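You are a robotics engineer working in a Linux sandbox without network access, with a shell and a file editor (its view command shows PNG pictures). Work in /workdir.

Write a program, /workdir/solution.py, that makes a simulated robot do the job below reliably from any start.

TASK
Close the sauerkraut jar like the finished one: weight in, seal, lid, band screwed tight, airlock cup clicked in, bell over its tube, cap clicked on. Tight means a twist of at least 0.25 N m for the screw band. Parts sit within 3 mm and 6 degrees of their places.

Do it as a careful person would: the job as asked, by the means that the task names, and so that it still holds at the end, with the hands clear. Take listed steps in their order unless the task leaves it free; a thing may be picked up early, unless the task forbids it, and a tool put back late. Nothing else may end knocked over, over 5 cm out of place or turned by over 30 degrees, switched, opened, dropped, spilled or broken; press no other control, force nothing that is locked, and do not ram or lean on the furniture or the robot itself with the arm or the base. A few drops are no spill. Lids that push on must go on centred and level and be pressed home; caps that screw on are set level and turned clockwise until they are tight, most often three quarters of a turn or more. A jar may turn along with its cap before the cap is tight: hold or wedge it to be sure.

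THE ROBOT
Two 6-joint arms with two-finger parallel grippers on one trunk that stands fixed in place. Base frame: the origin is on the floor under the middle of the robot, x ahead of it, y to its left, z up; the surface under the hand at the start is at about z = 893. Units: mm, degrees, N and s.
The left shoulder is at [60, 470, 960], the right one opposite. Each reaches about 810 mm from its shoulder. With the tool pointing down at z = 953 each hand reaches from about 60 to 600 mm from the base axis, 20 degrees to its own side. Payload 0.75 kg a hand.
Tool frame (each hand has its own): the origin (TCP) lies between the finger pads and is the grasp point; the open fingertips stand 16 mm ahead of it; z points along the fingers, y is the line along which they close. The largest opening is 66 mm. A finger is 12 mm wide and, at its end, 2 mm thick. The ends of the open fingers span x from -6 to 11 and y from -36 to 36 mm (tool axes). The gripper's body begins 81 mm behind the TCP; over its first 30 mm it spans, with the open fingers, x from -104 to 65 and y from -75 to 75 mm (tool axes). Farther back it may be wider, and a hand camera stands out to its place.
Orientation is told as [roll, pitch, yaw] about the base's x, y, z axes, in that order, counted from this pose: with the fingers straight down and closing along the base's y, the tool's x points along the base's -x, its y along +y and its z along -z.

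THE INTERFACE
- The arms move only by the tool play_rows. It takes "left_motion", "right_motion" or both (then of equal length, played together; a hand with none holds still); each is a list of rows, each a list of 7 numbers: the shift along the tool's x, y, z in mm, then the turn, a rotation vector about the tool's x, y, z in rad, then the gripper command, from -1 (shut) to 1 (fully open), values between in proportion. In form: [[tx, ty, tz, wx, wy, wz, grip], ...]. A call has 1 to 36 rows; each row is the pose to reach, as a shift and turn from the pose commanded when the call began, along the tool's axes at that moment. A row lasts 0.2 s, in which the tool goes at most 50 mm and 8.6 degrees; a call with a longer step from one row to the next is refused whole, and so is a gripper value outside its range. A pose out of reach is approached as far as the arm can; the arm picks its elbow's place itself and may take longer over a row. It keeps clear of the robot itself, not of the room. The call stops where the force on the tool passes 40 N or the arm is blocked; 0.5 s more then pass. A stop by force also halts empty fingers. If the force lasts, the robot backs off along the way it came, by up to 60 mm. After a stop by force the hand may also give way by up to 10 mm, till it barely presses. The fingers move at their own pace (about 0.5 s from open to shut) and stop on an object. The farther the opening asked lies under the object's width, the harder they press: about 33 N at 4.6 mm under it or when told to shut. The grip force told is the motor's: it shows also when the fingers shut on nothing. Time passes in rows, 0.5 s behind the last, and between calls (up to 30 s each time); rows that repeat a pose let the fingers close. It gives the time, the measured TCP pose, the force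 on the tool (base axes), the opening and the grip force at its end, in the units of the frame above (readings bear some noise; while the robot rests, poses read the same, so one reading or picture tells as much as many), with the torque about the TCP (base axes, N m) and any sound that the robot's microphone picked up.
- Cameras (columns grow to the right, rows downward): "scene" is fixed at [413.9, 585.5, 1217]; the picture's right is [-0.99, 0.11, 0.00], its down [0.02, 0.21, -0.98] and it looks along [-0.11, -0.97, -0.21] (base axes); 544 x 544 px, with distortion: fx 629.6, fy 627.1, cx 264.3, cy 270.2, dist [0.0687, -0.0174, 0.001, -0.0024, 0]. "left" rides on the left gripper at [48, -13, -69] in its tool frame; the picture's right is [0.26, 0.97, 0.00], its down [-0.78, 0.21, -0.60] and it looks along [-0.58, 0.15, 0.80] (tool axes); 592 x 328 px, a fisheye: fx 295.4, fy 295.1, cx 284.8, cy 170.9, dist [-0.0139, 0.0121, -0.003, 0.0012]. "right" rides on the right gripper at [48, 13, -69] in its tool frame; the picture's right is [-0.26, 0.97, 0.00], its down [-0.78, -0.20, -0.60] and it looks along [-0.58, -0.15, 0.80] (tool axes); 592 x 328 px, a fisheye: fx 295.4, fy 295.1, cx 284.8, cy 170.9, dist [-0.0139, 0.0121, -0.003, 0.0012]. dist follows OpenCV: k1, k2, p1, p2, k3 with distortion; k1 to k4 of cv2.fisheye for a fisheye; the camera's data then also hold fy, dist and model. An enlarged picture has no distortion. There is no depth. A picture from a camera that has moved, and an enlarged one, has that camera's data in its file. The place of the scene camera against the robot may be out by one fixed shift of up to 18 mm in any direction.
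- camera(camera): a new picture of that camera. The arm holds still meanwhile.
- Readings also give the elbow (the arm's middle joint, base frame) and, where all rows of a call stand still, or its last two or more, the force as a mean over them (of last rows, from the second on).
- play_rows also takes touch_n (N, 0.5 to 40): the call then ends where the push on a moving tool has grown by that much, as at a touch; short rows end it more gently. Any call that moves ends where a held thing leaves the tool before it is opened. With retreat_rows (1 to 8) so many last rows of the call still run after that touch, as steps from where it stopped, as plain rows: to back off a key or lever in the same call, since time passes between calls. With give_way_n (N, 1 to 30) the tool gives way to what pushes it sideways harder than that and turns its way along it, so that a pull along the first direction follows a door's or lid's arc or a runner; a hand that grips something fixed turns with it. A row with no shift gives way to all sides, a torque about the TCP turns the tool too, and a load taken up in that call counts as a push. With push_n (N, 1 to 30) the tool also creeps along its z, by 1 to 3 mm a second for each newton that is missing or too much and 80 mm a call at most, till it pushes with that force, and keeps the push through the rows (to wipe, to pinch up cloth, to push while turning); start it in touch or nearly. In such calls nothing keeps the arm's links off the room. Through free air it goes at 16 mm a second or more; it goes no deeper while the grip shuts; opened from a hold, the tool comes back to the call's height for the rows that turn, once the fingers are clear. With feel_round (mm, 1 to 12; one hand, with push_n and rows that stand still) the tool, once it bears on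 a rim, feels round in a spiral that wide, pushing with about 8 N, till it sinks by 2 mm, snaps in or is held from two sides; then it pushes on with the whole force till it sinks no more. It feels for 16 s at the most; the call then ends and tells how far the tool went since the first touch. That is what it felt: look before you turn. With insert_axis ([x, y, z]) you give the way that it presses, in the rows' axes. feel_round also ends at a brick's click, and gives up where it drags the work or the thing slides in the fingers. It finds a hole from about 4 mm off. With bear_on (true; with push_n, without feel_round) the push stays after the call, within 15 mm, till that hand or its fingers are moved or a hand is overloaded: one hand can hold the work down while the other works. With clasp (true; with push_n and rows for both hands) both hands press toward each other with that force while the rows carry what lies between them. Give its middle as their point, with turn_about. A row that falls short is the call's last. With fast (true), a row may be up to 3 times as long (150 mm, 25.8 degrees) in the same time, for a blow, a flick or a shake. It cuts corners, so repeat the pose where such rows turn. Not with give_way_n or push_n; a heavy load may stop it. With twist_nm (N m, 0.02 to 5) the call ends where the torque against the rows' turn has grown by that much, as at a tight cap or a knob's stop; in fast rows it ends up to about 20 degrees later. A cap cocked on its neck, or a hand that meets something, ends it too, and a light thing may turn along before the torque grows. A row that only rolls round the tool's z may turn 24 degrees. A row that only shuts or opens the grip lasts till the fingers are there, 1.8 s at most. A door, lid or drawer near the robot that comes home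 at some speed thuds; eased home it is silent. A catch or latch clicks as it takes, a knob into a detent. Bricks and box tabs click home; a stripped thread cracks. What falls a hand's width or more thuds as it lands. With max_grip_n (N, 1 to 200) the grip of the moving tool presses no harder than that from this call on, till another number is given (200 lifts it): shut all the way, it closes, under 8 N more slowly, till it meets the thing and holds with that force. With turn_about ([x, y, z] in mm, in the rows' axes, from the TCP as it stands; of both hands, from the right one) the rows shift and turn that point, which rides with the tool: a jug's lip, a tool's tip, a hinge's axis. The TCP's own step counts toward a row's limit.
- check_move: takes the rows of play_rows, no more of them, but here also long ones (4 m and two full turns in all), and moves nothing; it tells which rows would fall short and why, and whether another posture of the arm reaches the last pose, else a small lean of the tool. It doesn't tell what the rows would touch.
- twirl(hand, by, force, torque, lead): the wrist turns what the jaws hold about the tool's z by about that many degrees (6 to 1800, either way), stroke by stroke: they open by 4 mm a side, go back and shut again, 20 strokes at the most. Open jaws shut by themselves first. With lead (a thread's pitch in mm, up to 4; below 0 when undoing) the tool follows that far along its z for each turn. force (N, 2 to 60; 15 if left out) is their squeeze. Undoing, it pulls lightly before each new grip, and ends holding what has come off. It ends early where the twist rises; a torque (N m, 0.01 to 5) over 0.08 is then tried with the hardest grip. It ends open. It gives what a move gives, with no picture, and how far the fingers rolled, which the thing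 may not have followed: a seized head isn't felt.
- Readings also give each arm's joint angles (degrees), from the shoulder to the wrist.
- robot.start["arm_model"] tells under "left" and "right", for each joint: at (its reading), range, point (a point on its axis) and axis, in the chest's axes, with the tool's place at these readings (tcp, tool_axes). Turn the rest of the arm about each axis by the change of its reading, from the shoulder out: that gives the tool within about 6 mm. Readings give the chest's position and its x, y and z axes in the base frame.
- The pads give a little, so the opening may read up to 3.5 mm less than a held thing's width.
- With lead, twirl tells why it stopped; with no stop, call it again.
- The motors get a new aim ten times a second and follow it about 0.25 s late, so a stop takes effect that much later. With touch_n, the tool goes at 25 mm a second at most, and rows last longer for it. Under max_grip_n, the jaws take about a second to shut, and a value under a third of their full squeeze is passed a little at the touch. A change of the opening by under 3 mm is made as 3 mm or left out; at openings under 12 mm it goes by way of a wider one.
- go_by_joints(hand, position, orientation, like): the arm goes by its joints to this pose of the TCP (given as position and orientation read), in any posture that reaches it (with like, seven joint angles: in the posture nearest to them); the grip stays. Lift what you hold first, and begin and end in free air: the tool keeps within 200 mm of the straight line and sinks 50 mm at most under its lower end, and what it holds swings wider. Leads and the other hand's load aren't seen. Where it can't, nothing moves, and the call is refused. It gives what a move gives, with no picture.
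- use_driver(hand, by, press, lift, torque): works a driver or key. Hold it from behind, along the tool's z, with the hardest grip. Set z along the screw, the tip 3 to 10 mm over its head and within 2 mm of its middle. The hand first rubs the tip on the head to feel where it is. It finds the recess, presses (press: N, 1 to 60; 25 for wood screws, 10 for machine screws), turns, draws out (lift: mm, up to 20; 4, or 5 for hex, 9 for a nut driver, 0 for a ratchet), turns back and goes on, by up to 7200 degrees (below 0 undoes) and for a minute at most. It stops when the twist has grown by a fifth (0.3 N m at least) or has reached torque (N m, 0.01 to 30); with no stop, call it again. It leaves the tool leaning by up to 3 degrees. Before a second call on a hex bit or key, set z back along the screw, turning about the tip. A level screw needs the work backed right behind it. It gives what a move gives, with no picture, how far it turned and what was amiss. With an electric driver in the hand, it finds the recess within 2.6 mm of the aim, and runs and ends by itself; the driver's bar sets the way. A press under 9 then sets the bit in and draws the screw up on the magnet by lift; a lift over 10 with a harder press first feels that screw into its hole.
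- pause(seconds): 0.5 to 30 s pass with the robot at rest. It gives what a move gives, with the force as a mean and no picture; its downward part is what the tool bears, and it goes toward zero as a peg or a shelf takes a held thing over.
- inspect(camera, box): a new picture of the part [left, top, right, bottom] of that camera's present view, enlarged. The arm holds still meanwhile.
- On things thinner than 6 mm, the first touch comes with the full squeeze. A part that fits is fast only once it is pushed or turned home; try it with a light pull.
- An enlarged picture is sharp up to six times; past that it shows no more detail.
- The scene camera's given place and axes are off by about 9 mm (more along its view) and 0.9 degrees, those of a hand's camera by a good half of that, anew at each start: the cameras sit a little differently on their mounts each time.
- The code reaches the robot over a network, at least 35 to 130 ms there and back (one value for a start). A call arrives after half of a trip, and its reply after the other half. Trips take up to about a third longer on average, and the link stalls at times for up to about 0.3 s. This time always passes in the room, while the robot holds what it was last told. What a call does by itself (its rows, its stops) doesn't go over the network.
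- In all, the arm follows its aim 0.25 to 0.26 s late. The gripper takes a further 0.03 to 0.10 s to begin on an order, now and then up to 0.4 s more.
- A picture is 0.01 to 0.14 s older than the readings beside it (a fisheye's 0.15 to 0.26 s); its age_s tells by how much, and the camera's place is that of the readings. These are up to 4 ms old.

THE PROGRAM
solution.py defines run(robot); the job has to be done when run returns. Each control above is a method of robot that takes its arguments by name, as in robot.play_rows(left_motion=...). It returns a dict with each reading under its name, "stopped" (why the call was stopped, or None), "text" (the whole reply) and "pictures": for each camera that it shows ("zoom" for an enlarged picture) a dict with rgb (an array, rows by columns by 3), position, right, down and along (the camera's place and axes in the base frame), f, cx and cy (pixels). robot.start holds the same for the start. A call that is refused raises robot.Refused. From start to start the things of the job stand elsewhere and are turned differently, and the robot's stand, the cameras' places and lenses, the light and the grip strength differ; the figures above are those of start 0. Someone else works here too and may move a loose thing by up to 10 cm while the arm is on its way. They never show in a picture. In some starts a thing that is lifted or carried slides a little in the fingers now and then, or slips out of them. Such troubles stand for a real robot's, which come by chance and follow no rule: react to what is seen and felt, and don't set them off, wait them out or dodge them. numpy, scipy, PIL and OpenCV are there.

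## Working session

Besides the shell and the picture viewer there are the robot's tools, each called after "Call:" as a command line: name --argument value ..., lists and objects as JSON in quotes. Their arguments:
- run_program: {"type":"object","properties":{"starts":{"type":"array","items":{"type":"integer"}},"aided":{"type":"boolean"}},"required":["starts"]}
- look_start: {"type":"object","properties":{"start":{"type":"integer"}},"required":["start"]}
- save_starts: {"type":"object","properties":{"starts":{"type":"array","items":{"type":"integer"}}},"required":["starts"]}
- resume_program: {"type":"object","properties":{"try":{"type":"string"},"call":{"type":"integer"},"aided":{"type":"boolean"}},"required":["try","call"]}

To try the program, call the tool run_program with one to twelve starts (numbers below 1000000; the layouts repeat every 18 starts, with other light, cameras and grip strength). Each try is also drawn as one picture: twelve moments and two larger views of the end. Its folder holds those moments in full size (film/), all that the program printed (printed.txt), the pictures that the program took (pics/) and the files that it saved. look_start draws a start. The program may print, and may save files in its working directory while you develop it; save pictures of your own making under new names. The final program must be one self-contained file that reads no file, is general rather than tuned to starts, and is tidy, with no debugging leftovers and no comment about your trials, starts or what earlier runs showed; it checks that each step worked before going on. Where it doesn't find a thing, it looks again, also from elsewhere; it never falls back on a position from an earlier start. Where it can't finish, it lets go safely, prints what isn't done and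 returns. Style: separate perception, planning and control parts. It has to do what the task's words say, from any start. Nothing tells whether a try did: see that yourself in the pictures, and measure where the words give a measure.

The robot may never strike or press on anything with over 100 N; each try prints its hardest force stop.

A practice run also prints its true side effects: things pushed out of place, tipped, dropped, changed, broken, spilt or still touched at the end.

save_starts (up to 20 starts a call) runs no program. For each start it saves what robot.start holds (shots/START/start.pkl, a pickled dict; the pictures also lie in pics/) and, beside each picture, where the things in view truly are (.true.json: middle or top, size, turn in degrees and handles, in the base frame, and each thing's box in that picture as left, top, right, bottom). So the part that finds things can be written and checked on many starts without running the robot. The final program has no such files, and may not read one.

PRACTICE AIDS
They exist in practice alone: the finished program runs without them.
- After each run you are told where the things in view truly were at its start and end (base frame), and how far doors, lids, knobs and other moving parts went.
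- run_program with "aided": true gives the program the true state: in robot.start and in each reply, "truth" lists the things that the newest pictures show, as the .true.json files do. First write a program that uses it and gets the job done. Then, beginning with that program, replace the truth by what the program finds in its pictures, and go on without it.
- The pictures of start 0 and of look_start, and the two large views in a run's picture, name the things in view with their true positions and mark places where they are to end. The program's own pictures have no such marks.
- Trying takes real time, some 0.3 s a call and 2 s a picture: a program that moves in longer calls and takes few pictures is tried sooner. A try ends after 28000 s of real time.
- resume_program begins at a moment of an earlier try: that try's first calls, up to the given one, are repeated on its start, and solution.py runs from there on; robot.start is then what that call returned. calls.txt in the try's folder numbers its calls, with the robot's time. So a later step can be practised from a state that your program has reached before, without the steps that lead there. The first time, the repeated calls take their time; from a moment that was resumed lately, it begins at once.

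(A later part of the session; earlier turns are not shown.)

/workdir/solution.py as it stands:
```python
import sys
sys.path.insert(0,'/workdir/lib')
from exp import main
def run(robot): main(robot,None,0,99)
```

Call:
run_program --starts '[148,149]' --aided true

```text
start 148: the program ran to its end; ended at 820 s after 499 calls; force stops 0; side effects: none; picture: runs/076_start148/film.png
truly, at the start (base frame, mm): sauerkraut jar middle [442.0, 103.0, 955.0], turned -153.0 degrees; pickle weight middle [331.0, 58.0, 906.0], turned -137.0 degrees; jar seal middle [337.0, 182.0, 898.0], turned 14.0 degrees; airlock lid middle [380.0, -105.0, 904.0], turned -93.0 degrees; airlock bell middle [375.0, -8.0, 908.0], turned -175.0 degrees; screw band middle [455.0, 211.0, 902.0], turned -173.0 degrees; airlock cup middle [555.0, 175.0, 910.0], turned 110.0 degrees; dust cap middle [490.0, 8.0, 899.0], turned 25.0 degrees; waffle iron lid middle [470.0, -248.0, 982.0], turned to -0.0 degrees (shut 0.0, open 100.0); airlock stand middle [532.0, 210.0, 903.0], turned -180.0 degrees; waffle iron middle [470.0, -265.0, 929.0], turned -180.0 degrees; finished kraut jar middle [620.0, 70.0, 992.0], turned -135.0 degrees; vacuum pump knob middle [700.0, -340.0, 1099.0], slid to -0.0 (shut 0.0, open 26.0); vacuum canister lid middle [700.0, -333.0, 1042.0], turned to -0.0 degrees (shut 0.0, open 102.0); waffle iron dial middle [528.0, -162.0, 929.0], turned to 0.0 degrees (shut 0.0, open 90.0)
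truly, at the end (base frame, mm): sauerkraut jar middle [395.0, 98.0, 955.0], turned -164.0 degrees; pickle weight middle [395.0, 97.0, 996.0], turned -149.0 degrees; jar seal middle [395.0, 98.0, 1016.0], turned -26.0 degrees; airlock lid middle [395.0, 98.0, 1026.0], turned -86.0 degrees; airlock bell middle [394.0, 98.0, 1061.0], turned 136.0 degrees; screw band middle [395.0, 98.0, 1016.0], turned 175.0 degrees; airlock cup middle [395.0, 98.0, 1055.0], turned 80.0 degrees; dust cap middle [395.0, 98.0, 1084.0], turned -21.0 degrees; waffle iron lid middle [470.0, -248.0, 982.0], turned to -0.0 degrees (shut 0.0, open 100.0); waffle iron middle [470.0, -265.0, 929.0], turned -180.0 degrees; airlock stand middle [532.0, 210.0, 903.0], turned -180.0 degrees
truly, parts that move: waffle iron lid turns from 0 (shut) to 100 (open) degrees: -0 at the start, -0 to -0 on the way, -0 at the end; vacuum pump knob slides from 0 (shut) to 26 (open) mm: -0 at the start, -0 to -0 on the way, -0 at the end; vacuum canister lid turns from 0 (shut) to 102 (open) degrees: -0 at the start, -0 to -0 on the way, -0 at the end; waffle iron dial turns from 0 (shut) to 90 (open) degrees: 0 at the start, 0 to 0 on the way, 0 at the end; top baking drawer slides from 0 (shut) to 392 (open) mm: 0 at the start, 0 to 0 on the way, 0 at the end; vacuum release button slides from 0 (shut) to 3 (open) mm: -0 at the start, -0 to -0 on the way, -0 at the end; coffee mill crank turns from 0 (shut) to 360 (open) degrees: -0 at the start, -0 to -0 on the way, -0 at the end
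undone []

start 149: the program ran to its end; ended at 741 s after 448 calls; force stops 0; side effects: none; picture: runs/076_start149/film.png
truly, at the start (base frame, mm): sauerkraut jar middle [460.0, 11.0, 955.0], turned -116.0 degrees; pickle weight middle [306.0, 134.0, 906.0], turned 66.0 degrees; jar seal middle [334.0, 40.0, 898.0], turned 30.0 degrees; airlock lid middle [360.0, -45.0, 904.0], turned 174.0 degrees; airlock bell middle [473.0, -174.0, 908.0], turned 69.0 degrees; screw band middle [439.0, 126.0, 902.0], turned -35.0 degrees; airlock cup middle [613.0, 98.0, 910.0], turned -17.0 degrees; dust cap middle [439.0, -88.0, 899.0], turned 178.0 degrees; airlock stand middle [532.0, 110.0, 903.0], turned -180.0 degrees; waffle iron lid middle [470.0, -348.0, 982.0], turned to -0.0 degrees (shut 0.0, open 100.0); waffle iron dial middle [528.0, -262.0, 929.0], turned to 0.0 degrees (shut 0.0, open 90.0); waffle iron middle [470.0, -365.0, 929.0], turned -180.0 degrees; finished kraut jar middle [620.0, -30.0, 992.0], turned -135.0 degrees; batter jug middle [634.0, -159.0, 943.0], turned 110.0 degrees
truly, at the end (base frame, mm): sauerkraut jar middle [359.0, 58.0, 955.0], turned -121.0 degrees; pickle weight middle [358.0, 57.0, 996.0], turned 44.0 degrees; jar seal middle [359.0, 58.0, 1016.0], turned 16.0 degrees; airlock lid middle [358.0, 58.0, 1026.0], turned -150.0 degrees; airlock bell middle [357.0, 58.0, 1061.0], turned 171.0 degrees; screw band middle [359.0, 58.0, 1016.0], turned 172.0 degrees; airlock cup middle [358.0, 58.0, 1055.0], turned 64.0 degrees; dust cap middle [358.0, 58.0, 1084.0], turned -122.0 degrees; waffle iron lid middle [470.0, -348.0, 982.0], turned to -0.0 degrees (shut 0.0, open 100.0); waffle iron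 middle [470.0, -365.0, 929.0], turned -180.0 degrees; waffle iron dial middle [528.0, -262.0, 929.0], turned to 0.0 degrees (shut 0.0, open 90.0)
truly, parts that move: waffle iron lid turns from 0 (shut) to 100 (open) degrees: -0 at the start, -0 to -0 on the way, -0 at the end; waffle iron dial turns from 0 (shut) to 90 (open) degrees: 0 at the start, 0 to 0 on the way, 0 at the end; top baking drawer slides from 0 (shut) to 392 (open) mm: 0 at the start, 0 to 0 on the way, 0 at the end; vacuum pump knob slides from 0 (shut) to 26 (open) mm: -0 at the start, -0 to -0 on the way, -0 at the end; vacuum canister lid turns from 0 (shut) to 102 (open) degrees: -0 at the start, -0 to -0 on the way, -0 at the end; vacuum release button slides from 0 (shut) to 3 (open) mm: -0 at the start, -0 to -0 on the way, -0 at the end; coffee mill crank turns from 0 (shut) to 360 (open) degrees: -0 at the start, -0 to -0 on the way, -0 at the end; second baking drawer slides from 0 (shut) to 392 (open) mm: 0 at the start, 0 to 0 on the way, 0 at the end
undone []
```

```bash
cd /workdir && cp good_075.py solution.py && wc -l solution.py && ls runs | tail -20 && ls runs/075_start148 runs/075_start148/pics | head -120
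```

```text
2548 solution.py
069_start141
070_start142
070_start143
070_start144
070_start145
070_start146
070_start147
071_start145
072_start145
073_start128
073_start145
074_start128
075_start148
075_start149
075_start150
075_start151
075_start152
075_start153
076_start148
076_start149
runs/075_start148:
calls.txt
film
film.png
pics
printed.txt
solution.py

runs/075_start148/pics:
000_left.json
000_left.png
000_right.json
000_right.png
000_scene.json
000_scene.png
004_left.json
004_left.png
006_zoom.json
006_zoom.png
008_zoom.json
008_zoom.png
010_zoom.json
010_zoom.png
011_zoom.json
011_zoom.png
013_zoom.json
013_zoom.png
014_zoom.json
014_zoom.png
015_zoom.json
015_zoom.png
016_zoom.json
016_zoom.png
017_zoom.json
017_zoom.png
018_zoom.json
018_zoom.png
021_left.json
021_left.png
022_zoom.json
022_zoom.png
023_zoom.json
023_zoom.png
024_zoom.json
024_zoom.png
026_left.json
026_left.png
027_zoom.json
027_zoom.png
028_zoom.json
028_zoom.png
029_zoom.json
029_zoom.png
032_left.json
032_left.png
033_zoom.json
033_zoom.png
036_left.json
036_left.png
037_zoom.json
037_zoom.png
038_zoom.json
038_zoom.png
039_zoom.json
039_zoom.png
041_left.json
041_left.png
042_zoom.json
042_zoom.png
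043_zoom.json
043_zoom.png
044_zoom.json
044_zoom.png
045_zoom.json
045_zoom.png
046_zoom.json
046_zoom.png
047_zoom.json
047_zoom.png
050_left.json
050_left.png
051_zoom.json
051_zoom.png
052_zoom.json
052_zoom.png
053_zoom.json
053_zoom.png
054_zoom.json
054_zoom.png
059_right.json
059_right.png
061_zoom.json
061_zoom.png
063_zoom.json
063_zoom.png
065_zoom.json
065_zoom.png
066_zoom.json
066_zoom.png
067_zoom.json
067_zoom.png
068_zoom.json
068_zoom.png
069_zoom.json
069_zoom.png
071_zoom.json
071_zoom.png
072_zoom.json
072_zoom.png
074_right.json
074_right.png
075_zoom.json
075_zoom.png
078_right.json
078_right.png
079_zoom.json
079_zoom.png
080_zoom.json
080_zoom.png
082_right.json
```

```bash
cd /workdir && cat src/f_task.py
```

```text
# ================================================================ the job

def trace(*words):
    pass


def show(view, fit, others, label):
    pass


class Hands:
    """The two arms at work on the scene: finding, taking and moving things."""
    TABLE = 893.0

    def __init__(self, robot):
        self.link = Link(robot)
        self.arms = [Arm(self.link, hand) for hand in ("left", "right")]
        self.scene = Scene([arm.camera for arm in self.arms], self.TABLE)
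        self.space, self.bodies = Space(self.scene), self.scene.bodies
        self.last_seen = {}

    # ------------------------------------------------------------ getting about

    def check_move(self, arm, stopped):
        """Deal with a move that ended early."""
        if stopped and arm.load:
            arm.grip(arm.opening)
            self.check_grip(arm)
        if stopped:
            raise Trouble("the %s arm was %s" % (arm.hand, stopped))

    def check_grip(self, arm):
        """If the load is gone from the fingers, it has to be looked for under them, on the jar or on the table."""
        if arm.width < 0.5 * arm.grasp.hold.width:
            fallen, arm.load = arm.load.carried(arm.pose), None
            self.lose(arm.held, fallen)
            self.scene.fallen.add(arm.held)
            if "jar" in self.bodies and np.hypot(*(fallen.base - self.bodies["jar"].base)[:2]) < 40:
                self.scene.add_to_jar(arm.held, RESTS[arm.held])
            arm.grip(FULL_OPENING, max_grip_n=200)
            raise Trouble("the %s slipped out of the fingers" % arm.held)

    def travel(self, arm, goal):
        route = plan_route(self.space, arm.kinematics, arm.angles, arm.kinematics.solve(goal)[0], arm.width, arm.load)
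        if route is None:
            self.space.dead_ends.append(goal)
            raise Trouble("there is no free way for the %s arm" % arm.hand)
        for part in (route[:3], route[min(3, len(route) - 1):]) if arm.adrift else (route,):
            self.check_move(arm, arm.follow(part, free=True))

    def slide(self, arm, *goals, speed):
        self.check_move(arm, arm.slide(*goals, speed=speed))

    def park(self, arm):
        home = Pose(arm.kinematics.shoulder + (170, -70 * arm.side, 200), tool_axes(-20 * arm.side, 0))
        if arm.pose.gap(home)[0] > 30:
            with arm.out_of_routine():
                self.travel(arm, home)

    def take_over(self, arm):
        """Clear the other arm out of this one's way."""
        for other in self.arms:
            if other is not arm:
                self.park(other)

    # ------------------------------------------------------------ finding things

    def survey(self):
        """Find all things, get to know the arms' errors on them, and map the rest of the table."""
        views = [view for arm in self.arms for view in self.tour(arm, measuring=True)]
        if not all(arm.camera.mount_support for arm in self.arms):
            raise Trouble("a hand's camera has not made out its fingertips")
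        views = [view.camera.locate(view) for view in views]
        self.scene.edges = find_table_edges(views, Space.CELLS, self.scene.table)
        for name in PATCHES:
            if name not in self.bodies and not self.examine(name, views) and name in (*SEATS, "jar"):
                self.search(name)
        self.space.set_map(map_table(views, Space.CELLS, Space.HEIGHTS, self.scene.table, list(self.bodies.values())))

    def tour(self, arm, measuring=False):
        """Wide views of the table from above."""
        self.take_over(arm)
        views = []
        for pose in survey_poses(arm):
            self.travel(arm, pose)
            views.append(arm.look_round())
            if measuring:
                self.calibrate_mount(arm, views[-1])
                for name in PATCHES:
                    if name != "cup":
                        self.sight(arm, name, [view.camera.locate(view) for view in views])
        return views

    def calibrate_mount(self, arm, view):
        """Find where the camera sits from the fingertips, if they stand out against what is behind them."""
        behind = view.read(view.likeness("bright"), view.tool.apply([[(3, y, 26) for y in range(-20, 21, 5)]]))
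        if arm.camera.mount_support < 0.8 and behind.mean() > 0.5:
            shots = []
            for opening in (18.0, 42.0, FULL_OPENING):
                arm.grip(opening)
                tips = np.concatenate(both_fingers(box_points((-16, 16), (0, 14), (8, 16)), opening))
                shots.append((arm.look(arm.pose.apply(tips)), arm.width))
            mount, support = fit_mount(shots, arm.camera.nominal)
            trace("mount", arm.hand, mount.p - arm.camera.nominal.p, support)
            if support > max(0.45, arm.camera.mount_support):
                arm.camera.fitted, arm.camera.mount_support = mount, support

    def sight(self, arm, name, views):
        """Measure a standing thing that the last of these wide views shows."""
        scene, leeway = self.scene, self.scene.leeway(arm.camera)
        guesses = [self.bodies[name]] if name in self.bodies else [
            Body(SHAPES[name], (*place[:2], scene.table)) for place in scene.candidates(views, name, Space.CELLS)[:2]]
        for guess in guesses:
            if scene.in_sight(views[-1], name, guess) and (name not in ("stand", "finished jar") or name not in self.bodies):
                view = arm.look_at(guess, leeway)
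                fit = scene.measure(view, name, guess, leeway + 5)
                trace("sight", arm.hand, name, fit.base, fit.support, fit.score, fit.seen, scene.on_table(view, fit))
                if scene.on_table(view, fit):
                    scene.record(name, view, fit)
                    return

    def examine(self, name, views):
        """Look closely at the places where these wide views suggest a thing; True once it is found."""
        for place in self.scene.candidates(views, name, Space.CELLS)[:4]:
            for arm, pose in plan_overlooks(self.space, self.arms, place)[:2]:
                self.take_over(arm)
                self.travel(arm, pose)
                view = arm.look_at(Body(self.scene.shapes[name], (*place[:2], self.scene.table)), 35)
                fit = self.scene.identify(view, name, place)
                trace("examine", arm.hand, name, place, fit.base, fit.axis, fit.support, fit.score, fit.seen)
                if self.scene.on_table(view, fit):
                    self.scene.record(name, view, fit)
                    return True
        return False

    def lose(self, name, body):
        self.scene.forget(name)
        self.last_seen[name] = body.middle()

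    def search(self, name):
        """Make sure that a thing's place is known: look round where it was last, then over the whole table."""
        if name in self.bodies:
            return
        if name in self.last_seen:
            views = []
            for arm, pose in plan_overlooks(self.space, self.arms, np.r_[self.last_seen[name][:2], self.scene.table + 20])[:2]:
                self.take_over(arm)
                self.travel(arm, pose)
                views.append(arm.look_round())
            if self.examine(name, views):
                return
        if not self.examine(name, [view for arm in self.arms for view in self.tour(arm)]):
            raise Trouble("the %s is nowhere to be seen" % name)

    def aim(self, arm, name, spread=3.0, before=None):
        """Where a thing lies as this arm sees it now; before is where it saw it from near by."""
        known = self.bodies[name]
        guess = (before or known).upper_part()
        for margin in (spread, 30):
            view = arm.look_at(guess, margin)
            fit = self.scene.measure(view, name, guess, margin)
            trace("aim", name, fit.pivot() - guess.pivot(), "tilt", angle_between(fit.axis, guess.axis),
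                  "sup", fit.support, fit.score, fit.seen, np.sqrt(np.diag(fit.cov)[:3]))
            from_side = angle_between(fit.pivot() - view.pose.p, UP) < 115
            if fit.good(0.45 if margin < 30 else 0.55) and abs(fit.pivot()[2] - guess.pivot()[2]) < max(8, margin * from_side):
                self.scene.record(name, view, fit)
                if np.linalg.norm(self.bodies[name].pivot() - known.pivot()) > 15:
                    raise Trouble("the %s has been moved" % name)
                return self.scene.local(before or self.bodies[name], view, fit)
        view = arm.look_round()
        trace("presence", name, presence(view, known, self.scene.hiders(view, name, known)))
        if presence(view, known, self.scene.hiders(view, name, known)) < 0.45:
            self.lose(name, known)
            raise Trouble("the %s is not where it was" % name)
        return before or known

    def check_load(self, arm, trust=0.0):
        """Measure how the part sits in the fingers; True if it has shifted there."""
        self.check_grip(arm)
        view = arm.look_at(arm.load.carried(arm.pose), 8)
        guess, fit = arm.load.carried(view.tool), find_load(view, trust)
        trace("load", arm.held, view.tool.R.T @ (fit.middle() - guess.middle()), "turned", angle_between(fit.axis, guess.axis),
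              "sup", fit.support, fit.score, fit.seen, "w", arm.width)
        if fit.good():
            arm.load = fit.carried(view.tool.inverse())
        return fit.good() and apart(fit, guess)

    # ------------------------------------------------------------ taking and putting down

    def pick(self, name, grasp):
        arm, hold = grasp.arm, grasp.hold
        self.take_over(arm)
        arm.grip(FULL_OPENING, max_grip_n=200)
        self.travel(arm, stand_off(grasp.pose(self.bodies[name])))
        body = self.aim(arm, name, 8)
        arm.opening = max(hold.opening, CLOSE_OPENING)
        self.slide(arm, stand_off(grasp.pose(body), CLOSE_OFF), speed=12)
        body = self.aim(arm, name)
        pose = grasp.pose(body)
        arm.grip(hold.opening)
        arm.settle(stand_off(pose, CLOSE_OFF), tolerance=1.0)
        self.slide(arm, pose, speed=5)
        miss = arm.settle(pose)
        arm.grip(0, max_grip_n=hold.squeeze)
        trace("grip", miss, arm.width, arm.reading("finger_force"))
        if miss > (6.5 if hold in holds_for(name, body, True) else 14) or not hold.width - 5.5 < arm.width < hold.width + 3:
            if arm.width < 0.3 * hold.width:
                self.lose(name, body)
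                self.scene.fallen.add(name)
            self.let_go(arm, hold.opening)
            raise Trouble("the fingers did not get hold of the %s" % name)
        arm.load, arm.held, arm.grasp = body.carried(arm.pose.inverse()), name, grasp
        self.scene.forget(name)
        self.slide(arm, lifted(arm.kinematics, arm.pose, 35 if self.scene.perched(body) else 20), speed=8)
        self.check_load(arm, trust=0.5)

    def let_go(self, arm, opening, rise=0.0):
        """Open the fingers a little, rise by some millimetres, draw back, and open them fully.

        Fingers that wedge in an opening are eased off and opened again higher up."""
        pose, arm.load = arm.pose.shifted(rise * UP), None
        arm.grip(min(opening, FULL_OPENING))
        if rise and arm.width < arm.opening - 2:
            arm.grip(arm.opening)
        if rise and arm.width < arm.opening - 2:
            trace("wedged", arm.width, arm.opening)
            arm.grip(arm.width - 3)
            self.slide(arm, pose, speed=4)
            arm.grip(opening)
        self.slide(arm, pose, stand_off(pose), speed=8)
        arm.grip(FULL_OPENING, max_grip_n=200)

    def put_down(self, arm, pose):
        """Lay the load on the table, with the tool near this pose."""
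        self.travel(arm, plan_rest(self.space, arm, pose).shifted(20 * UP))
        self.check_load(arm)
        rest = plan_rest(self.space, arm, pose)
        self.slide(arm, rest, speed=5)
        arm.settle(rest, arm.load.middle(), tolerance=1.0, tries=2)
        self.bodies[arm.held] = at_rest(arm.load.carried(rest), self.scene.table)
        self.let_go(arm, arm.grasp.hold.opening)

    def set_aside(self, arm):
        """Put the load, if there is one, down at a free place."""
        if arm.load:
            landings = plan_landings(self.space, arm.held, arm.grasp)
            self.put_down(arm, landings[0][2] if landings else arm.grasp.pose(arm.grasp.body))


class Job(Hands):
    """The steps of closing the jar."""
    TRIES = 10
    TIGHT, PITCH = 0.35, 3.5  # N m, mm
    JAR_WEIGHT = 5.0  # N
    RELEASE = 8.0  # mm by which the fingers open to let a part go
    # The jar is best moved before loose parts lie on its rim. What a move may cost before each of these goes on:
    MOVE_WORTH = {"seal": 56, "lid": 60, "band": np.inf}

    def __init__(self, robot):
        super().__init__(robot)
        self.snaps, self.misses, self.screwed = {}, collections.defaultdict(list), 0.0

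    def steps(self):
        return [("survey of the table", self.survey), ("weight in", self.put_on, "weight"),
                ("seal on", self.push_in, "seal"), ("lid on", self.push_in, "lid"),
                ("band screwed tight", self.screw_on), ("cup clicked in", self.click_on, "cup"),
                ("bell over the tube", self.put_on, "bell"), ("cap clicked on", self.click_on, "cap")]

    def work(self):
        """Do the steps in turn; returns the names of those that are not done."""
        undone = itertools.dropwhile(lambda step: self.persist(*step), self.steps())
        return [title for title, *_ in undone]

    def persist(self, title, step, *arguments):
        """Try a step till it works; a picture or a plan that makes no sense counts as a failed try."""
        self.space.dead_ends.clear()
        for _ in range(self.TRIES):
            try:
                step(*arguments)
                return True
            except (Trouble, ArithmeticError, LookupError, ValueError, cv2.error) as trouble:
                trace("caught", trouble)
                print("%s: %s" % (title, trouble))
        return False

    def clear_away(self):
        """Put down whatever is held and take both hands out of the way."""
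        for arm in sorted(self.arms, key=lambda arm: arm.load is None):
            self.persist("putting down", self.set_aside, arm)
            self.persist("parking", self.park, arm)

    # ------------------------------------------------------------ setting parts on

    def find_jar(self, name):
        """Make sure that the jar's place is known. If it can't be found with this part on it, the part has come off."""
        try:
            self.search("jar")
        except Trouble:
            if name not in self.scene.fitted:
                raise
            self.scene.take_from_jar(name)
            self.last_seen[name], self.screwed = self.last_seen["jar"], 0.0
            self.search("jar")

    def put_on(self, name):
        """Set a part on the jar, unless it is there already, and check its seat; returns how far (mm) it stands proud."""
        self.find_jar(name)
< truncated lines 310-335 >
...elf.press(name, 36)
        if self.link.snaps == self.snaps[name]:
            raise Trouble("the %s did not click" % name)
        self.scene.add_to_jar(name, SEATS[name])

    def fetch(self, name):
        """Get a part into a hand that can set it on the jar; an awkwardly placed one is shifted first.

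        A close-fitting part that has turned in the fingers, or has missed twice, is put down and taken anew."""
        for arm in self.arms:
            if arm.load and arm.held == name and arm.grasp.hold in holds_for(name, arm.grasp.body, True):
                if name not in HOOKED_IN or arm.grasp.skew(arm.load) < 12 and len(self.misses[name, arm.hand]) % 3 != 2:
                    return arm
            self.set_aside(arm)
        self.search(name)
        grasps = plan_grasps(self.space, self.arms, name, True)
        if not grasps or grasps[0][0] > 32:
            for cost, grasp, pose in plan_stagings(self.space, self.arms, name)[:1]:
                trace("staging", name, cost, grasps[:1] and grasps[0][0], grasp.arm.hand, angle_between(pose.R[:, 2], -UP), pose.p)
                if not grasps or cost + 6 < grasps[0][0]:
                    self.pick(name, grasp)
                    self.put_down(grasp.arm, pose)
                    self.aim(grasp.arm, name, 8)
                    grasps = plan_grasps(self.space, self.arms, name, True)
        if not grasps:
            self.space.margin = max(self.space.margin - 1.5, -2)
            self.lose(name, self.bodies[name])
            raise Trouble("there is no way to take the %s" % name)
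        grasp, self.space.margin = grasps[0][1], Space.MARGIN
        trace("grasp", name, grasps[0][0], grasp.arm.hand, angle_between(grasp.relative.R[:, 2], -UP))
        self.pick(name, grasp)
        return grasp.arm

    def set_on(self, arm, name):
        """Lower the held part onto the jar and let it go there; returns the jar as the arm saw it last."""
        settings = plan_settings(self.space, arm.kinematics, arm.load, arm.pose.R, arm.width)
        if not settings:
            self.set_aside(arm)
            raise Trouble("the %s can't be brought to the jar in this grip" % name)
        axes = settings[0][1]
        self.take_over(arm)
        self.travel(arm, plan_lookout(self.space, arm, axes))
        jar = self.aim(arm, "jar", 8)
        self.travel(arm, load_pose(arm.load, axes, jar.point(jar.height + 20)))
        self.check_load(arm)
        self.slide(arm, load_pose(arm.load, axes, jar.point(jar.height + 8)), speed=6)
        jar = self.aim(arm, "jar", before=jar)
        upright = find_afar(self.link.watch(jar), jar) if name == "cap" else None
        height, way = self.line_up(arm, axes, jar)
        self.slide(arm, *way, speed=3)
        tolerance, tries = (0.8, 12) if name == "bell" else (1.5, 3)
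        arm.settle(way[-1], arm.load.base, tolerance, tries, height=0.6)
        self.check_load(arm)
        held = arm.load.carried(arm.pose)
        offset = held.base - jar.point(height)
        trace("lowered", name, height, offset, held.tilt())
        if offset[2] > 3.5 or np.hypot(*offset[:2]) > (2.5 if name == "bell" else 5) or held.tilt() > 7:
            self.misses[name, arm.hand].append(offset)
            self.slide(arm, arm.pose.shifted((jar.point(jar.height + 28) - held.base)[2] * UP), speed=6)
            raise Trouble("the %s did not go straight down" % name)
        if height <= RESTS[name] + 1:
            self.slide(arm, arm.pose.shifted((jar.point(RESTS[name] - 2.5) - held.base)[2] * UP), speed=2)
        elif offset[2] < -2:
            centred = arm.pose.shifted(-offset)
            self.slide(arm, centred, speed=2)
            arm.settle(centred, arm.load.base, tolerance, tries, height=0.3)
        if upright:
            self.stand_flat(arm, jar, upright)
        trace("release", name, arm.load.carried(arm.pose).base - jar.point(height))
        self.scene.add_to_jar(name, RESTS[name])
        self.let_go(arm, arm.width + self.RELEASE, rise=12)
        return jar

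    def stand_flat(self, arm, jar, upright):
        """Where the hand has tipped the jar, ease it back. If it rocked back by itself, the loose bell would slide aside."""
        for _ in range(6):
            aside = sway(self.link.watch(jar), upright)
            trace("sway", aside, upright.support, upright.score, upright.seen, upright.base - jar.base)
            if np.linalg.norm(aside) < 0.5:
                return
            back = -unit(aside) * min(np.linalg.norm(aside) + 0.3, 3)
            arm.settle(arm.pose.shifted(back), arm.load.base, tolerance=0.5, tries=2)

    def line_up(self, arm, axes, jar):
        """Bring the load to the start of its way onto the jar; returns the height where that ends, and its poses."""
        for _ in range(4):
            height = release_height(jar, arm.load, axes, arm.width + self.RELEASE, arm.held)
            entry = plan_entry(self.space, arm, axes, jar, height, self.misses[arm.held, arm.hand])
            if not entry:
                break
            first, *way = entry
            self.slide(arm, first, speed=4)
            arm.settle(first, arm.load.base, tolerance=0.5, height=1.0 if len(way) > 1 else 0.3)
            trace("lined up", arm.held, arm.pose.apply(arm.load.base) - first.apply(arm.load.base))
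            if not self.check_load(arm):
                return height, way
        self.slide(arm, arm.pose.shifted(20 * UP), speed=6)
        raise Trouble("the %s has shifted in the fingers" % arm.held)

    def sights_of_jar(self):
        """Go to places that overlook the jar's top; at each, yield the arm and the jar as that sees it."""
        jar = self.bodies["jar"]
        for arm, pose in plan_overlooks(self.space, self.arms, jar.point(jar.height - 10))[:2]:
            self.take_over(arm)
            self.travel(arm, pose)
            yield arm, self.aim(arm, "jar", 8)

    def check_seat(self, name, sights):
        """See that a part lies in its place on the jar; returns how far (mm) it stands proud of its seat.

        If no sight shows it there, it counts as a loose thing again."""
        scene, best = self.scene, Fit(SHAPES[name], self.bodies["jar"].base)
        for arm, jar in sights:
            fit = scene.find_on_jar(arm.look_at(Body(SHAPES[name], jar.point(scene.fitted[name] + 2)), 10), name, jar)
            trace("seat", name, fit.base - jar.point(SEATS[name]), fit.tilt(), fit.support, fit.score, fit.seen)
            if seated(name, fit, jar):
                return (fit.base - jar.base)[2] - SEATS[name]
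            best = max(best, fit, key=lambda entry: entry.score)
        scene.take_from_jar(name)
        scene.fallen.add(name)
        if best.good(0.55):
            self.bodies[name] = Body(SHAPES[name], best.base, best.axis)
        else:
            self.lose(name, self.bodies["jar"])
        raise Trouble("the %s does not lie in its place" % name)

    # ------------------------------------------------------------ screwing

    def bring_jar_near(self, worth=np.inf):
        """If need be, carry the jar low over the table to where one hand can hold it and the other stand upright over it."""
        self.search("jar")
        move = plan_jar_move(self.space, self.arms, worth)
        if move:
            arm, axes, goal, height = move
            trace("moving jar", arm.hand, angle_between(axes[:, 2], -UP), goal.apply(PAD) - self.bodies["jar"].point(NECK_HEIGHT), height)
            with self.holding_jar(arm, axes) as jar:
                self.carry_jar(arm, jar, goal, height)
            self.aim(arm, "jar", 8)

    @contextlib.contextmanager
    def holding_jar(self, arm, axes):
        """For a while, hold the jar by its neck; gives the jar as the arm saw it."""
        self.take_over(arm)
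        self.travel(arm, stand_off(holding_pose(self.bodies["jar"], axes)))
        jar = self.aim(arm, "jar", 8)
        pose = holding_pose(jar, axes)
        try:
            arm.settle(stand_off(pose), PAD, tolerance=2.0, tries=2)
            self.slide(arm, pose, speed=8)
            if arm.settle(pose, PAD, tolerance=1.0) > 4.5:
                raise Trouble("the fingers did not get to the jar's neck")
            arm.grip(0, max_grip_n=NECK_HOLD.squeeze)
            trace("neck", arm.width, arm.reading("finger_force"), arm.pose.apply(PAD) - pose.apply(PAD))
            if abs(arm.width - NECK_HOLD.width + 1) > 3.5:
                raise Trouble("the fingers did not get hold of the jar")
            yield jar
        finally:
            self.let_go(arm, FULL_OPENING)

    def carry_jar(self, arm, jar, goal, height):
        """Lift the held jar a little, carry it, and leave it standing in the fingers."""
        start = arm.pose
        self.lose("jar", jar)
        try:
            with arm.out_of_routine(self.JAR_WEIGHT):
                self.slide(arm, start.shifted(height * UP), speed=4)
                arm.settle(start.shifted(height * UP), PAD, tolerance=4.0, tries=3)
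                self.slide(arm, goal.shifted(height * UP), speed=12)
                self.slide(arm, goal, speed=3)
        finally:
            arm.slide(arm.pose.shifted((start.p - arm.pose.p)[2] * UP), speed=3)
        self.bodies["jar"] = at_rest(jar.carried(arm.pose @ start.inverse()), self.scene.table)

    def screw_on(self):
        """Set the band on. Then one hand holds the jar by its neck while the other turns the band."""
        if self.screwed < 90:
            self.put_on("band")
        self.bring_jar_near()
        plans = plan_screwing(self.space, self.arms)
        if not plans:
            raise Trouble("there is no place to screw the band on")
        _, turner, holder, axes = plans[0]
        trace("screwing", plans[0][0], turner.hand, angle_between(axes[:, 2], -UP))
        with self.holding_jar(holder, axes):
            with self.space.supposing(holder=cylinder(holder.pose.p, 110, 90, 300, -axes[:, 2])):
                self.travel(turner, turning_pose(turner.kinematics, self.bodies["jar"], RESTS["band"] + 35))
            self.turn_band(turner)
        self.scene.add_to_jar("band", SEATS["band"])

    def turn_band(self, arm):
        """From above the band: take it and turn it, stroke by stroke, till it is tight."""
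        jar = self.aim(arm, "jar", 10)
        self.slide(arm, turning_pose(arm.kinematics, jar, RESTS["band"] + 22), speed=8)
        jar = self.aim(arm, "jar")
        pose, axis = turning_pose(arm.kinematics, jar, self.scene.fitted["band"]), np.array([0, 0, 16.0])
        arm.settle(pose.shifted(20 * UP), axis, tolerance=0.5)
        try:
            self.slide(arm, pose, speed=5)
            if arm.settle(pose, axis) > 4:
                raise Trouble("the fingers did not get down round the band")
            self.tighten(arm)
        finally:
            self.scene.add_to_jar("band", max(RESTS["band"] - self.PITCH * self.screwed / 360, SEATS["band"]))
            arm.grip(FULL_OPENING, max_grip_n=200)
            arm.slide(arm.pose.shifted(35 * UP), speed=8)
            self.park(arm)

    def tighten(self, arm):
        """Turn till the twist holds against a second, slow try."""
        stroke, resisted, limit = 0.0, False, self.screwed + 1100
        self.grip_band(arm)
        while self.screwed < limit:
            if stroke > 2 * ROLL_LIMIT - 24:
                arm.grip(FULL_OPENING, max_grip_n=200)
                arm.roll(-stroke, 20)
                self.grip_band(arm)
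                stroke = 0.0
            before = arm.angles[5]
            stopped = arm.roll(*((24, 2) if resisted else (min(2 * ROLL_LIMIT - stroke, 160), 6)), self.PITCH, twist_nm=self.TIGHT)
            gained = (before - arm.angles[5]) * arm.side
            self.screwed, stroke = self.screwed + gained, stroke + gained
            trace("turned", self.screwed, gained, stopped, arm.width, arm.reading("wrist_torque"), arm.pose.p)
            self.check_band(arm)
            if stopped and resisted and gained < 10:
                break
            resisted = bool(stopped)
        if self.screwed < 200:
            arm.roll(-stroke - 10, 6, self.PITCH)
        if not 200 <= self.screwed < limit:
            self.screwed = 0.0
            raise Trouble("the band does not follow its thread")

    def grip_band(self, arm):
        arm.grip(0, max_grip_n=30)
        self.check_band(arm)

    def check_band(self, arm):
        if abs(arm.width - STANDING_HOLDS["band"].width + 1.5) > 3:
            raise Trouble("the band is not between the fingers")

    # ------------------------------------------------------------ pressing

    def press(self, name, limit):
        """Press on a part with the fingertips, with up to this force (N), or till it snaps.

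        Returns the arm and the jar as that saw it."""
        plans = plan_pressing(self.space, self.arms)
        if not plans:
            raise Trouble("there is no way to press on the %s" % name)
        (_, arm, axes), jar, (height, opening) = plans[0], self.bodies["jar"], PRESSES[name]
        trace("pressing", arm.hand, angle_between(axes[:, 2], -UP))
        tip = lowest_tip(axes)
        self.take_over(arm)
        self.travel(arm, pressing_pose(axes, jar.point(jar.height + 22)))
        jar = self.aim(arm, "jar", 8)
        self.slide(arm, pressing_pose(axes, jar.point(jar.height + 7)), speed=8)
        jar = self.aim(arm, "jar", before=jar)
        over, touch = (pressing_pose(axes, jar.point(z)) for z in (jar.height + 7, self.scene.fitted[name] + height))
        arm.settle(over, tip, tolerance=0.5)
        arm.grip(opening, max_grip_n=12)
        if arm.width > opening + 10:
            self.let_go(arm, FULL_OPENING)
            raise Trouble("the fingers did not shut over the %s" % name)
        self.slide(arm, touch, speed=3)
        arm.settle(touch, tip, tolerance=1.0, tries=2)
        self.bear_down(arm, tip, limit)
        self.slide(arm, over.shifted(16 * UP), speed=6)
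        arm.grip(FULL_OPENING, max_grip_n=200)
        return arm, jar

    def bear_down(self, arm, tip, limit):
        """Press harder and harder, up to a limit or a snap, and ease off. The tip is kept from drifting, which tips the jar."""
        rest, start, snaps, steering = arm.command, arm.pose.apply(tip), self.link.snaps, np.zeros(2)
        for force in range(4, limit + 1, 4):
            if arm.bear(rest, -force * UP, tip, force * steering):
                return
            drift = (arm.pose.apply(tip) - start)[:2]
            steering = np.clip(steering - drift / (force + 4), -0.25, 0.25)
            trace("press", force, drift, steering, arm.reading("contact_force"))
            if self.link.snaps > snaps or np.linalg.norm(drift) > 6:
                break
        if not arm.bear(rest, -force * UP, tip, force * steering):
            arm.bear(rest, 0 * UP, tip, (0, 0), rows=12)


def run(robot):
    job = Job(robot)
    undone = job.work()
    job.clear_away()
    print("Not done: " + ", ".join(undone) if undone else "The jar is closed.")
```

```bash
cd /workdir && sed -n 300,345p src/f_task.py; cat runs/075_start148/printed.txt; tail -5 runs/075_start148/calls.txt; wc -l runs/075_start148/calls.txt; cat probe.py; cat t_tb.py
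```

```text
        except Trouble:
            if name not in self.scene.fitted:
                raise
            self.scene.take_from_jar(name)
            self.last_seen[name], self.screwed = self.last_seen["jar"], 0.0
            self.search("jar")

    def put_on(self, name):
        """Set a part on the jar, unless it is there already, and check its seat; returns how far (mm) it stands proud."""
        self.find_jar(name)
        sights = self.sights_of_jar()
        if name not in self.scene.fitted:
            if name in self.MOVE_WORTH and not any(arm.load for arm in self.arms):
                self.bring_jar_near(self.MOVE_WORTH[name])
            arm = self.fetch(name)
            self.snaps[name] = self.link.snaps
            sights = itertools.chain([(arm, self.set_on(arm, name))], sights)
        return self.check_seat(name, sights)

    def push_in(self, name):
        """Set a snug part on, and push it down if it has not dropped into its seat by itself."""
        proud = self.put_on(name)
        for force, play in ((24, 1.5), (32, 2.5)):
            if proud > play:
                self.scene.add_to_jar(name, SEATS[name] + (proud if proud > 3 else 0))
                proud = self.check_seat(name, itertools.chain([self.press(name, force)], self.sights_of_jar()))
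        self.scene.add_to_jar(name, SEATS[name])
        if proud > 4:
            raise Trouble("the %s does not go down" % name)

    def click_on(self, name):
        """Set a part on and press it, harder and harder till it snaps home."""
        if name not in self.scene.fitted or self.link.snaps == self.snaps.setdefault(name, self.link.snaps):
            self.put_on(name)
        if self.link.snaps == self.snaps[name]:
            self.press(name, 36)
        if self.link.snaps == self.snaps[name]:
            raise Trouble("the %s did not click" % name)
        self.scene.add_to_jar(name, SEATS[name])

    def fetch(self, name):
        """Get a part into a hand that can set it on the jar; an awkwardly placed one is shifted first.

        A close-fitting part that has turned in the fingers, or has missed twice, is put down and taken anew."""
        for arm in self.arms:
            if arm.load and arm.held == name and arm.grasp.hold in holds_for(name, arm.grasp.body, True):
The jar is closed.
478 787.5 s play_rows
479 790.5 s play_rows
480 792.5 s play_rows
481 793.8 s play_rows
482 797.6 s play_rows
482 runs/075_start148/calls.txt
def run(robot):
    r = robot.play_rows(left_motion=[[0, 0, 0, 0, 0, 0, 1]])
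    print(r["right_position"], r["right_orientation"], r["right_grip_width"], r["right_contact_force"], r["right_joint angles"])
    r = robot.camera(camera="scene")
    for t in r["truth"]:
        if t["name"] in ("sauerkraut jar", "airlock cup", "airlock bell", "dust cap"):
            print(t["name"], t["centre"], t["tilt"], t["foot_top_z"], t.get("box"))
    b = [t for t in r["truth"] if t["name"] == "airlock cup"][0]["box"]
    x, y = (b[0] + b[2]) // 2, b[1]
    robot.inspect(camera="scene", box=[int(x - 45), int(y - 45), int(x + 45), int(y + 45)])
import sys,pickle; sys.path.insert(0,'lib')
import numpy as np
d=sys.argv[1]; a=int(sys.argv[2]); base=int(sys.argv[3]) if len(sys.argv)>3 else 0
L=pickle.load(open('runs/%s/log.pkl'%d,'rb'))
for k in range(max(a-base,1),len(L)):
    n,kw,r=L[k]; T={t['name']:t for t in r.get('truth',[]) or []}
    if n in('inspect','camera'):
        print(k+base,kw['camera'],*['%s %s t%s'%(m[-4:],T[m]['centre'],T[m]['tilt']) for m in('sauerkraut jar','airlock cup','airlock bell','dust cap') if m in T])
    else:
        h='left' if 'left_motion' in kw else 'right'
        print(k+base,'   ',h,len(kw[h+'_motion']),r[h+'_position'],r[h+'_grip_width'],r[h+'_contact_force'])
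```

```bash
cd /workdir && cat runs/075_start148/calls.txt | tail -150 | cut -c1-170
```

```text
333 551.5 s inspect
334 554.0 s play_rows
335 555.4 s play_rows
336 556.7 s play_rows
337 556.8 s inspect
338 559.5 s play_rows
339 559.5 s inspect
340 561.4 s play_rows
341 562.4 s play_rows
342 565.1 s play_rows
343 566.3 s play_rows
344 566.4 s inspect
345 574.6 s play_rows
346 575.8 s play_rows
347 575.8 s inspect
348 578.1 s play_rows
349 578.2 s inspect
350 579.9 s play_rows
351 581.3 s play_rows
352 582.6 s play_rows
353 584.0 s play_rows
354 585.4 s play_rows
355 590.3 s play_rows
356 593.1 s play_rows
357 594.5 s play_rows
358 595.8 s play_rows
359 597.2 s play_rows
360 598.5 s play_rows
361 599.9 s play_rows
362 601.3 s play_rows
363 602.6 s play_rows
364 605.6 s play_rows
365 608.2 s play_rows
366 610.4 s play_rows
367 612.3 s play_rows
368 616.7 s play_rows
369 616.8 s inspect
370 618.8 s play_rows
371 618.8 s inspect
372 620.1 s play_rows
373 621.5 s play_rows
374 622.9 s play_rows
375 624.2 s play_rows
376 626.4 s play_rows
377 627.8 s play_rows
378 629.1 s play_rows
379 630.5 s play_rows
380 631.8 s play_rows
381 633.8 s play_rows
382 635.6 s play_rows
383 635.6 s inspect
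384 640.7 s play_rows
385 640.7 s inspect
386 642.9 s play_rows
387 643.0 s inspect
388 644.8 s play_rows
389 644.9 s inspect
390 646.9 s play_rows
391 648.2 s play_rows
392 649.6 s play_rows
393 650.9 s play_rows
394 651.0 s inspect
395 653.9 s play_rows
396 655.2 s play_rows
397 655.3 s inspect
398 657.3 s play_rows
399 660.1 s play_rows
400 661.3 s play_rows
401 661.3 s inspect
402 667.2 s play_rows
403 668.2 s play_rows
404 674.0 s play_rows
405 674.1 s inspect
406 676.2 s play_rows
407 676.2 s inspect
408 677.3 s play_rows
409 678.7 s play_rows
410 680.2 s play_rows
411 681.5 s play_rows
412 683.7 s play_rows
413 685.2 s play_rows
414 686.5 s play_rows
415 687.9 s play_rows
416 689.3 s play_rows
417 691.0 s play_rows
418 692.8 s play_rows
419 692.9 s inspect
420 697.0 s play_rows
421 697.0 s inspect
422 699.4 s play_rows
423 700.8 s play_rows
424 702.0 s play_rows
425 704.5 s play_rows
426 705.7 s play_rows
427 705.7 s inspect
428 712.2 s play_rows
429 713.1 s play_rows
430 719.7 s play_rows
431 719.7 s inspect
432 721.8 s play_rows
433 721.8 s inspect
434 722.9 s play_rows
435 724.3 s play_rows
436 725.6 s play_rows
437 727.8 s play_rows
438 729.2 s play_rows
439 730.9 s play_rows
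440 732.7 s play_rows
441 732.8 s inspect
442 737.0 s play_rows
443 737.0 s inspect
444 739.9 s play_rows
445 739.9 s inspect
446 741.8 s play_rows
447 741.8 s inspect
448 742.2 s inspect
449 745.3 s play_rows
450 746.6 s play_rows
451 748.0 s play_rows
452 749.4 s play_rows
453 750.7 s play_rows
454 750.8 s inspect
455 754.6 s play_rows
456 754.7 s inspect
457 756.3 s play_rows
458 756.4 s inspect
459 758.5 s play_rows
460 761.5 s play_rows
461 762.8 s play_rows
462 762.9 s inspect
463 764.8 s play_rows
464 764.8 s inspect
465 767.0 s play_rows
466 767.1 s inspect
467 768.7 s play_rows
468 770.1 s play_rows
469 771.5 s play_rows
470 776.2 s play_rows
471 778.0 s play_rows
472 779.4 s play_rows
473 780.7 s play_rows
474 782.1 s play_rows
475 783.4 s play_rows
476 784.8 s play_rows
477 786.2 s play_rows
478 787.5 s play_rows
479 790.5 s play_rows
480 792.5 s play_rows
481 793.8 s play_rows
482 797.6 s play_rows
```

```bash
cd /workdir && cat > solution.py <<'EOF'
def run(robot):
    r = robot.camera(camera="scene")
    for t in r["truth"]:
        if t["name"] in ("sauerkraut jar", "airlock cup", "airlock bell", "dust cap"):
            print(t["name"], t["centre"], t["tilt"], t["foot_top_z"])
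    print(r["left_position"], r["left_orientation"], r["right_position"], r["right_orientation"])
EOF
```

```text
(no output)
```

Call:
resume_program --try "075_start148" --call 397 --aided true

```text
start 148: the program crashed; ended at 655 s after 1 calls; force stops 0; side effects: pk bell is still touched; picture: runs/077_start148/film.png
truly, at the start (base frame, mm): sauerkraut jar middle [442.0, 103.0, 955.0], turned -153.0 degrees; pickle weight middle [331.0, 58.0, 906.0], turned -137.0 degrees; jar seal middle [337.0, 182.0, 898.0], turned 14.0 degrees; airlock lid middle [380.0, -105.0, 904.0], turned -93.0 degrees; airlock bell middle [375.0, -8.0, 908.0], turned -175.0 degrees; screw band middle [455.0, 211.0, 902.0], turned -173.0 degrees; airlock cup middle [555.0, 175.0, 910.0], turned 110.0 degrees; dust cap middle [490.0, 8.0, 899.0], turned 25.0 degrees; waffle iron lid middle [470.0, -248.0, 982.0], turned to -0.0 degrees (shut 0.0, open 100.0); airlock stand middle [532.0, 210.0, 903.0], turned -180.0 degrees; waffle iron middle [470.0, -265.0, 929.0], turned -180.0 degrees; finished kraut jar middle [620.0, 70.0, 992.0], turned -135.0 degrees; vacuum pump knob middle [700.0, -340.0, 1099.0], slid to -0.0 (shut 0.0, open 26.0); vacuum canister lid middle [700.0, -333.0, 1042.0], turned to -0.0 degrees (shut 0.0, open 102.0); waffle iron dial middle [528.0, -162.0, 929.0], turned to 0.0 degrees (shut 0.0, open 90.0)
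truly, at the end (base frame, mm): sauerkraut jar middle [399.0, 102.0, 955.0], turned -166.0 degrees; pickle weight middle [401.0, 103.0, 996.0], turned -150.0 degrees; jar seal middle [399.0, 103.0, 1016.0], turned -35.0 degrees; airlock lid middle [399.0, 102.0, 1026.0], turned -90.0 degrees; airlock bell middle [397.0, 103.0, 1085.0], turned 136.0 degrees; screw band middle [399.0, 102.0, 1016.0], turned -6.0 degrees; airlock cup middle [399.0, 102.0, 1055.0], turned 82.0 degrees; dust cap middle [490.0, 8.0, 899.0], turned 25.0 degrees; finished kraut jar middle [620.0, 70.0, 992.0], turned -135.0 degrees; airlock stand middle [532.0, 211.0, 903.0], turned -180.0 degrees; batter jug middle [634.0, -59.0, 943.0], turned 110.0 degrees; waffle iron dial middle [528.0, -162.0, 929.0], turned to 0.0 degrees (shut 0.0, open 90.0); waffle iron lid middle [470.0, -248.0, 982.0], turned to -0.0 degrees (shut 0.0, open 100.0); waffle iron middle [470.0, -265.0, 929.0], turned -180.0 degrees; top baking drawer middle [540.0, 56.0, 743.0], slid to 0.0 (shut 0.0, open 392.0)
truly, parts that move: waffle iron lid turns from 0 (shut) to 100 (open) degrees: -0 at the start, -0 to -0 on the way, -0 at the end; vacuum pump knob slides from 0 (shut) to 26 (open) mm: -0 at the start, -0 to -0 on the way, -0 at the end; vacuum canister lid turns from 0 (shut) to 102 (open) degrees: -0 at the start, -0 to -0 on the way, -0 at the end; waffle iron dial turns from 0 (shut) to 90 (open) degrees: 0 at the start, 0 to 0 on the way, 0 at the end; top baking drawer slides from 0 (shut) to 392 (open) mm: 0 at the start, 0 to 0 on the way, 0 at the end; vacuum release button slides from 0 (shut) to 3 (open) mm: -0 at the start, -0 to -0 on the way, -0 at the end; coffee mill crank turns from 0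 (shut) to 360 (open) degrees: -0 at the start, -0 to -0 on the way, -0 at the end; second baking drawer slides from 0 (shut) to 392 (open) mm: 0 at the start, 0 to 0 on the way, 0 at the end
sauerkraut jar [399.0, 102.0, 955.0] 0 [893.0, 1018.0]
airlock bell [397.0, 103.0, 1085.0] 0 [1070.0, 1101.0]
airlock cup [399.0, 102.0, 1055.0] 0 [1023.0, 1088.0]
dust cap [490.0, 8.0, 899.0] 0 [893.0, 905.0]
Traceback (most recent call last):
  File "solution.py", line 6, in run
    print(r["left_position"], r["left_orientation"], r["right_position"], r["right_orientation"])
          ~^^^^^^^^^^^^^^^^^
KeyError: 'left_position'
```

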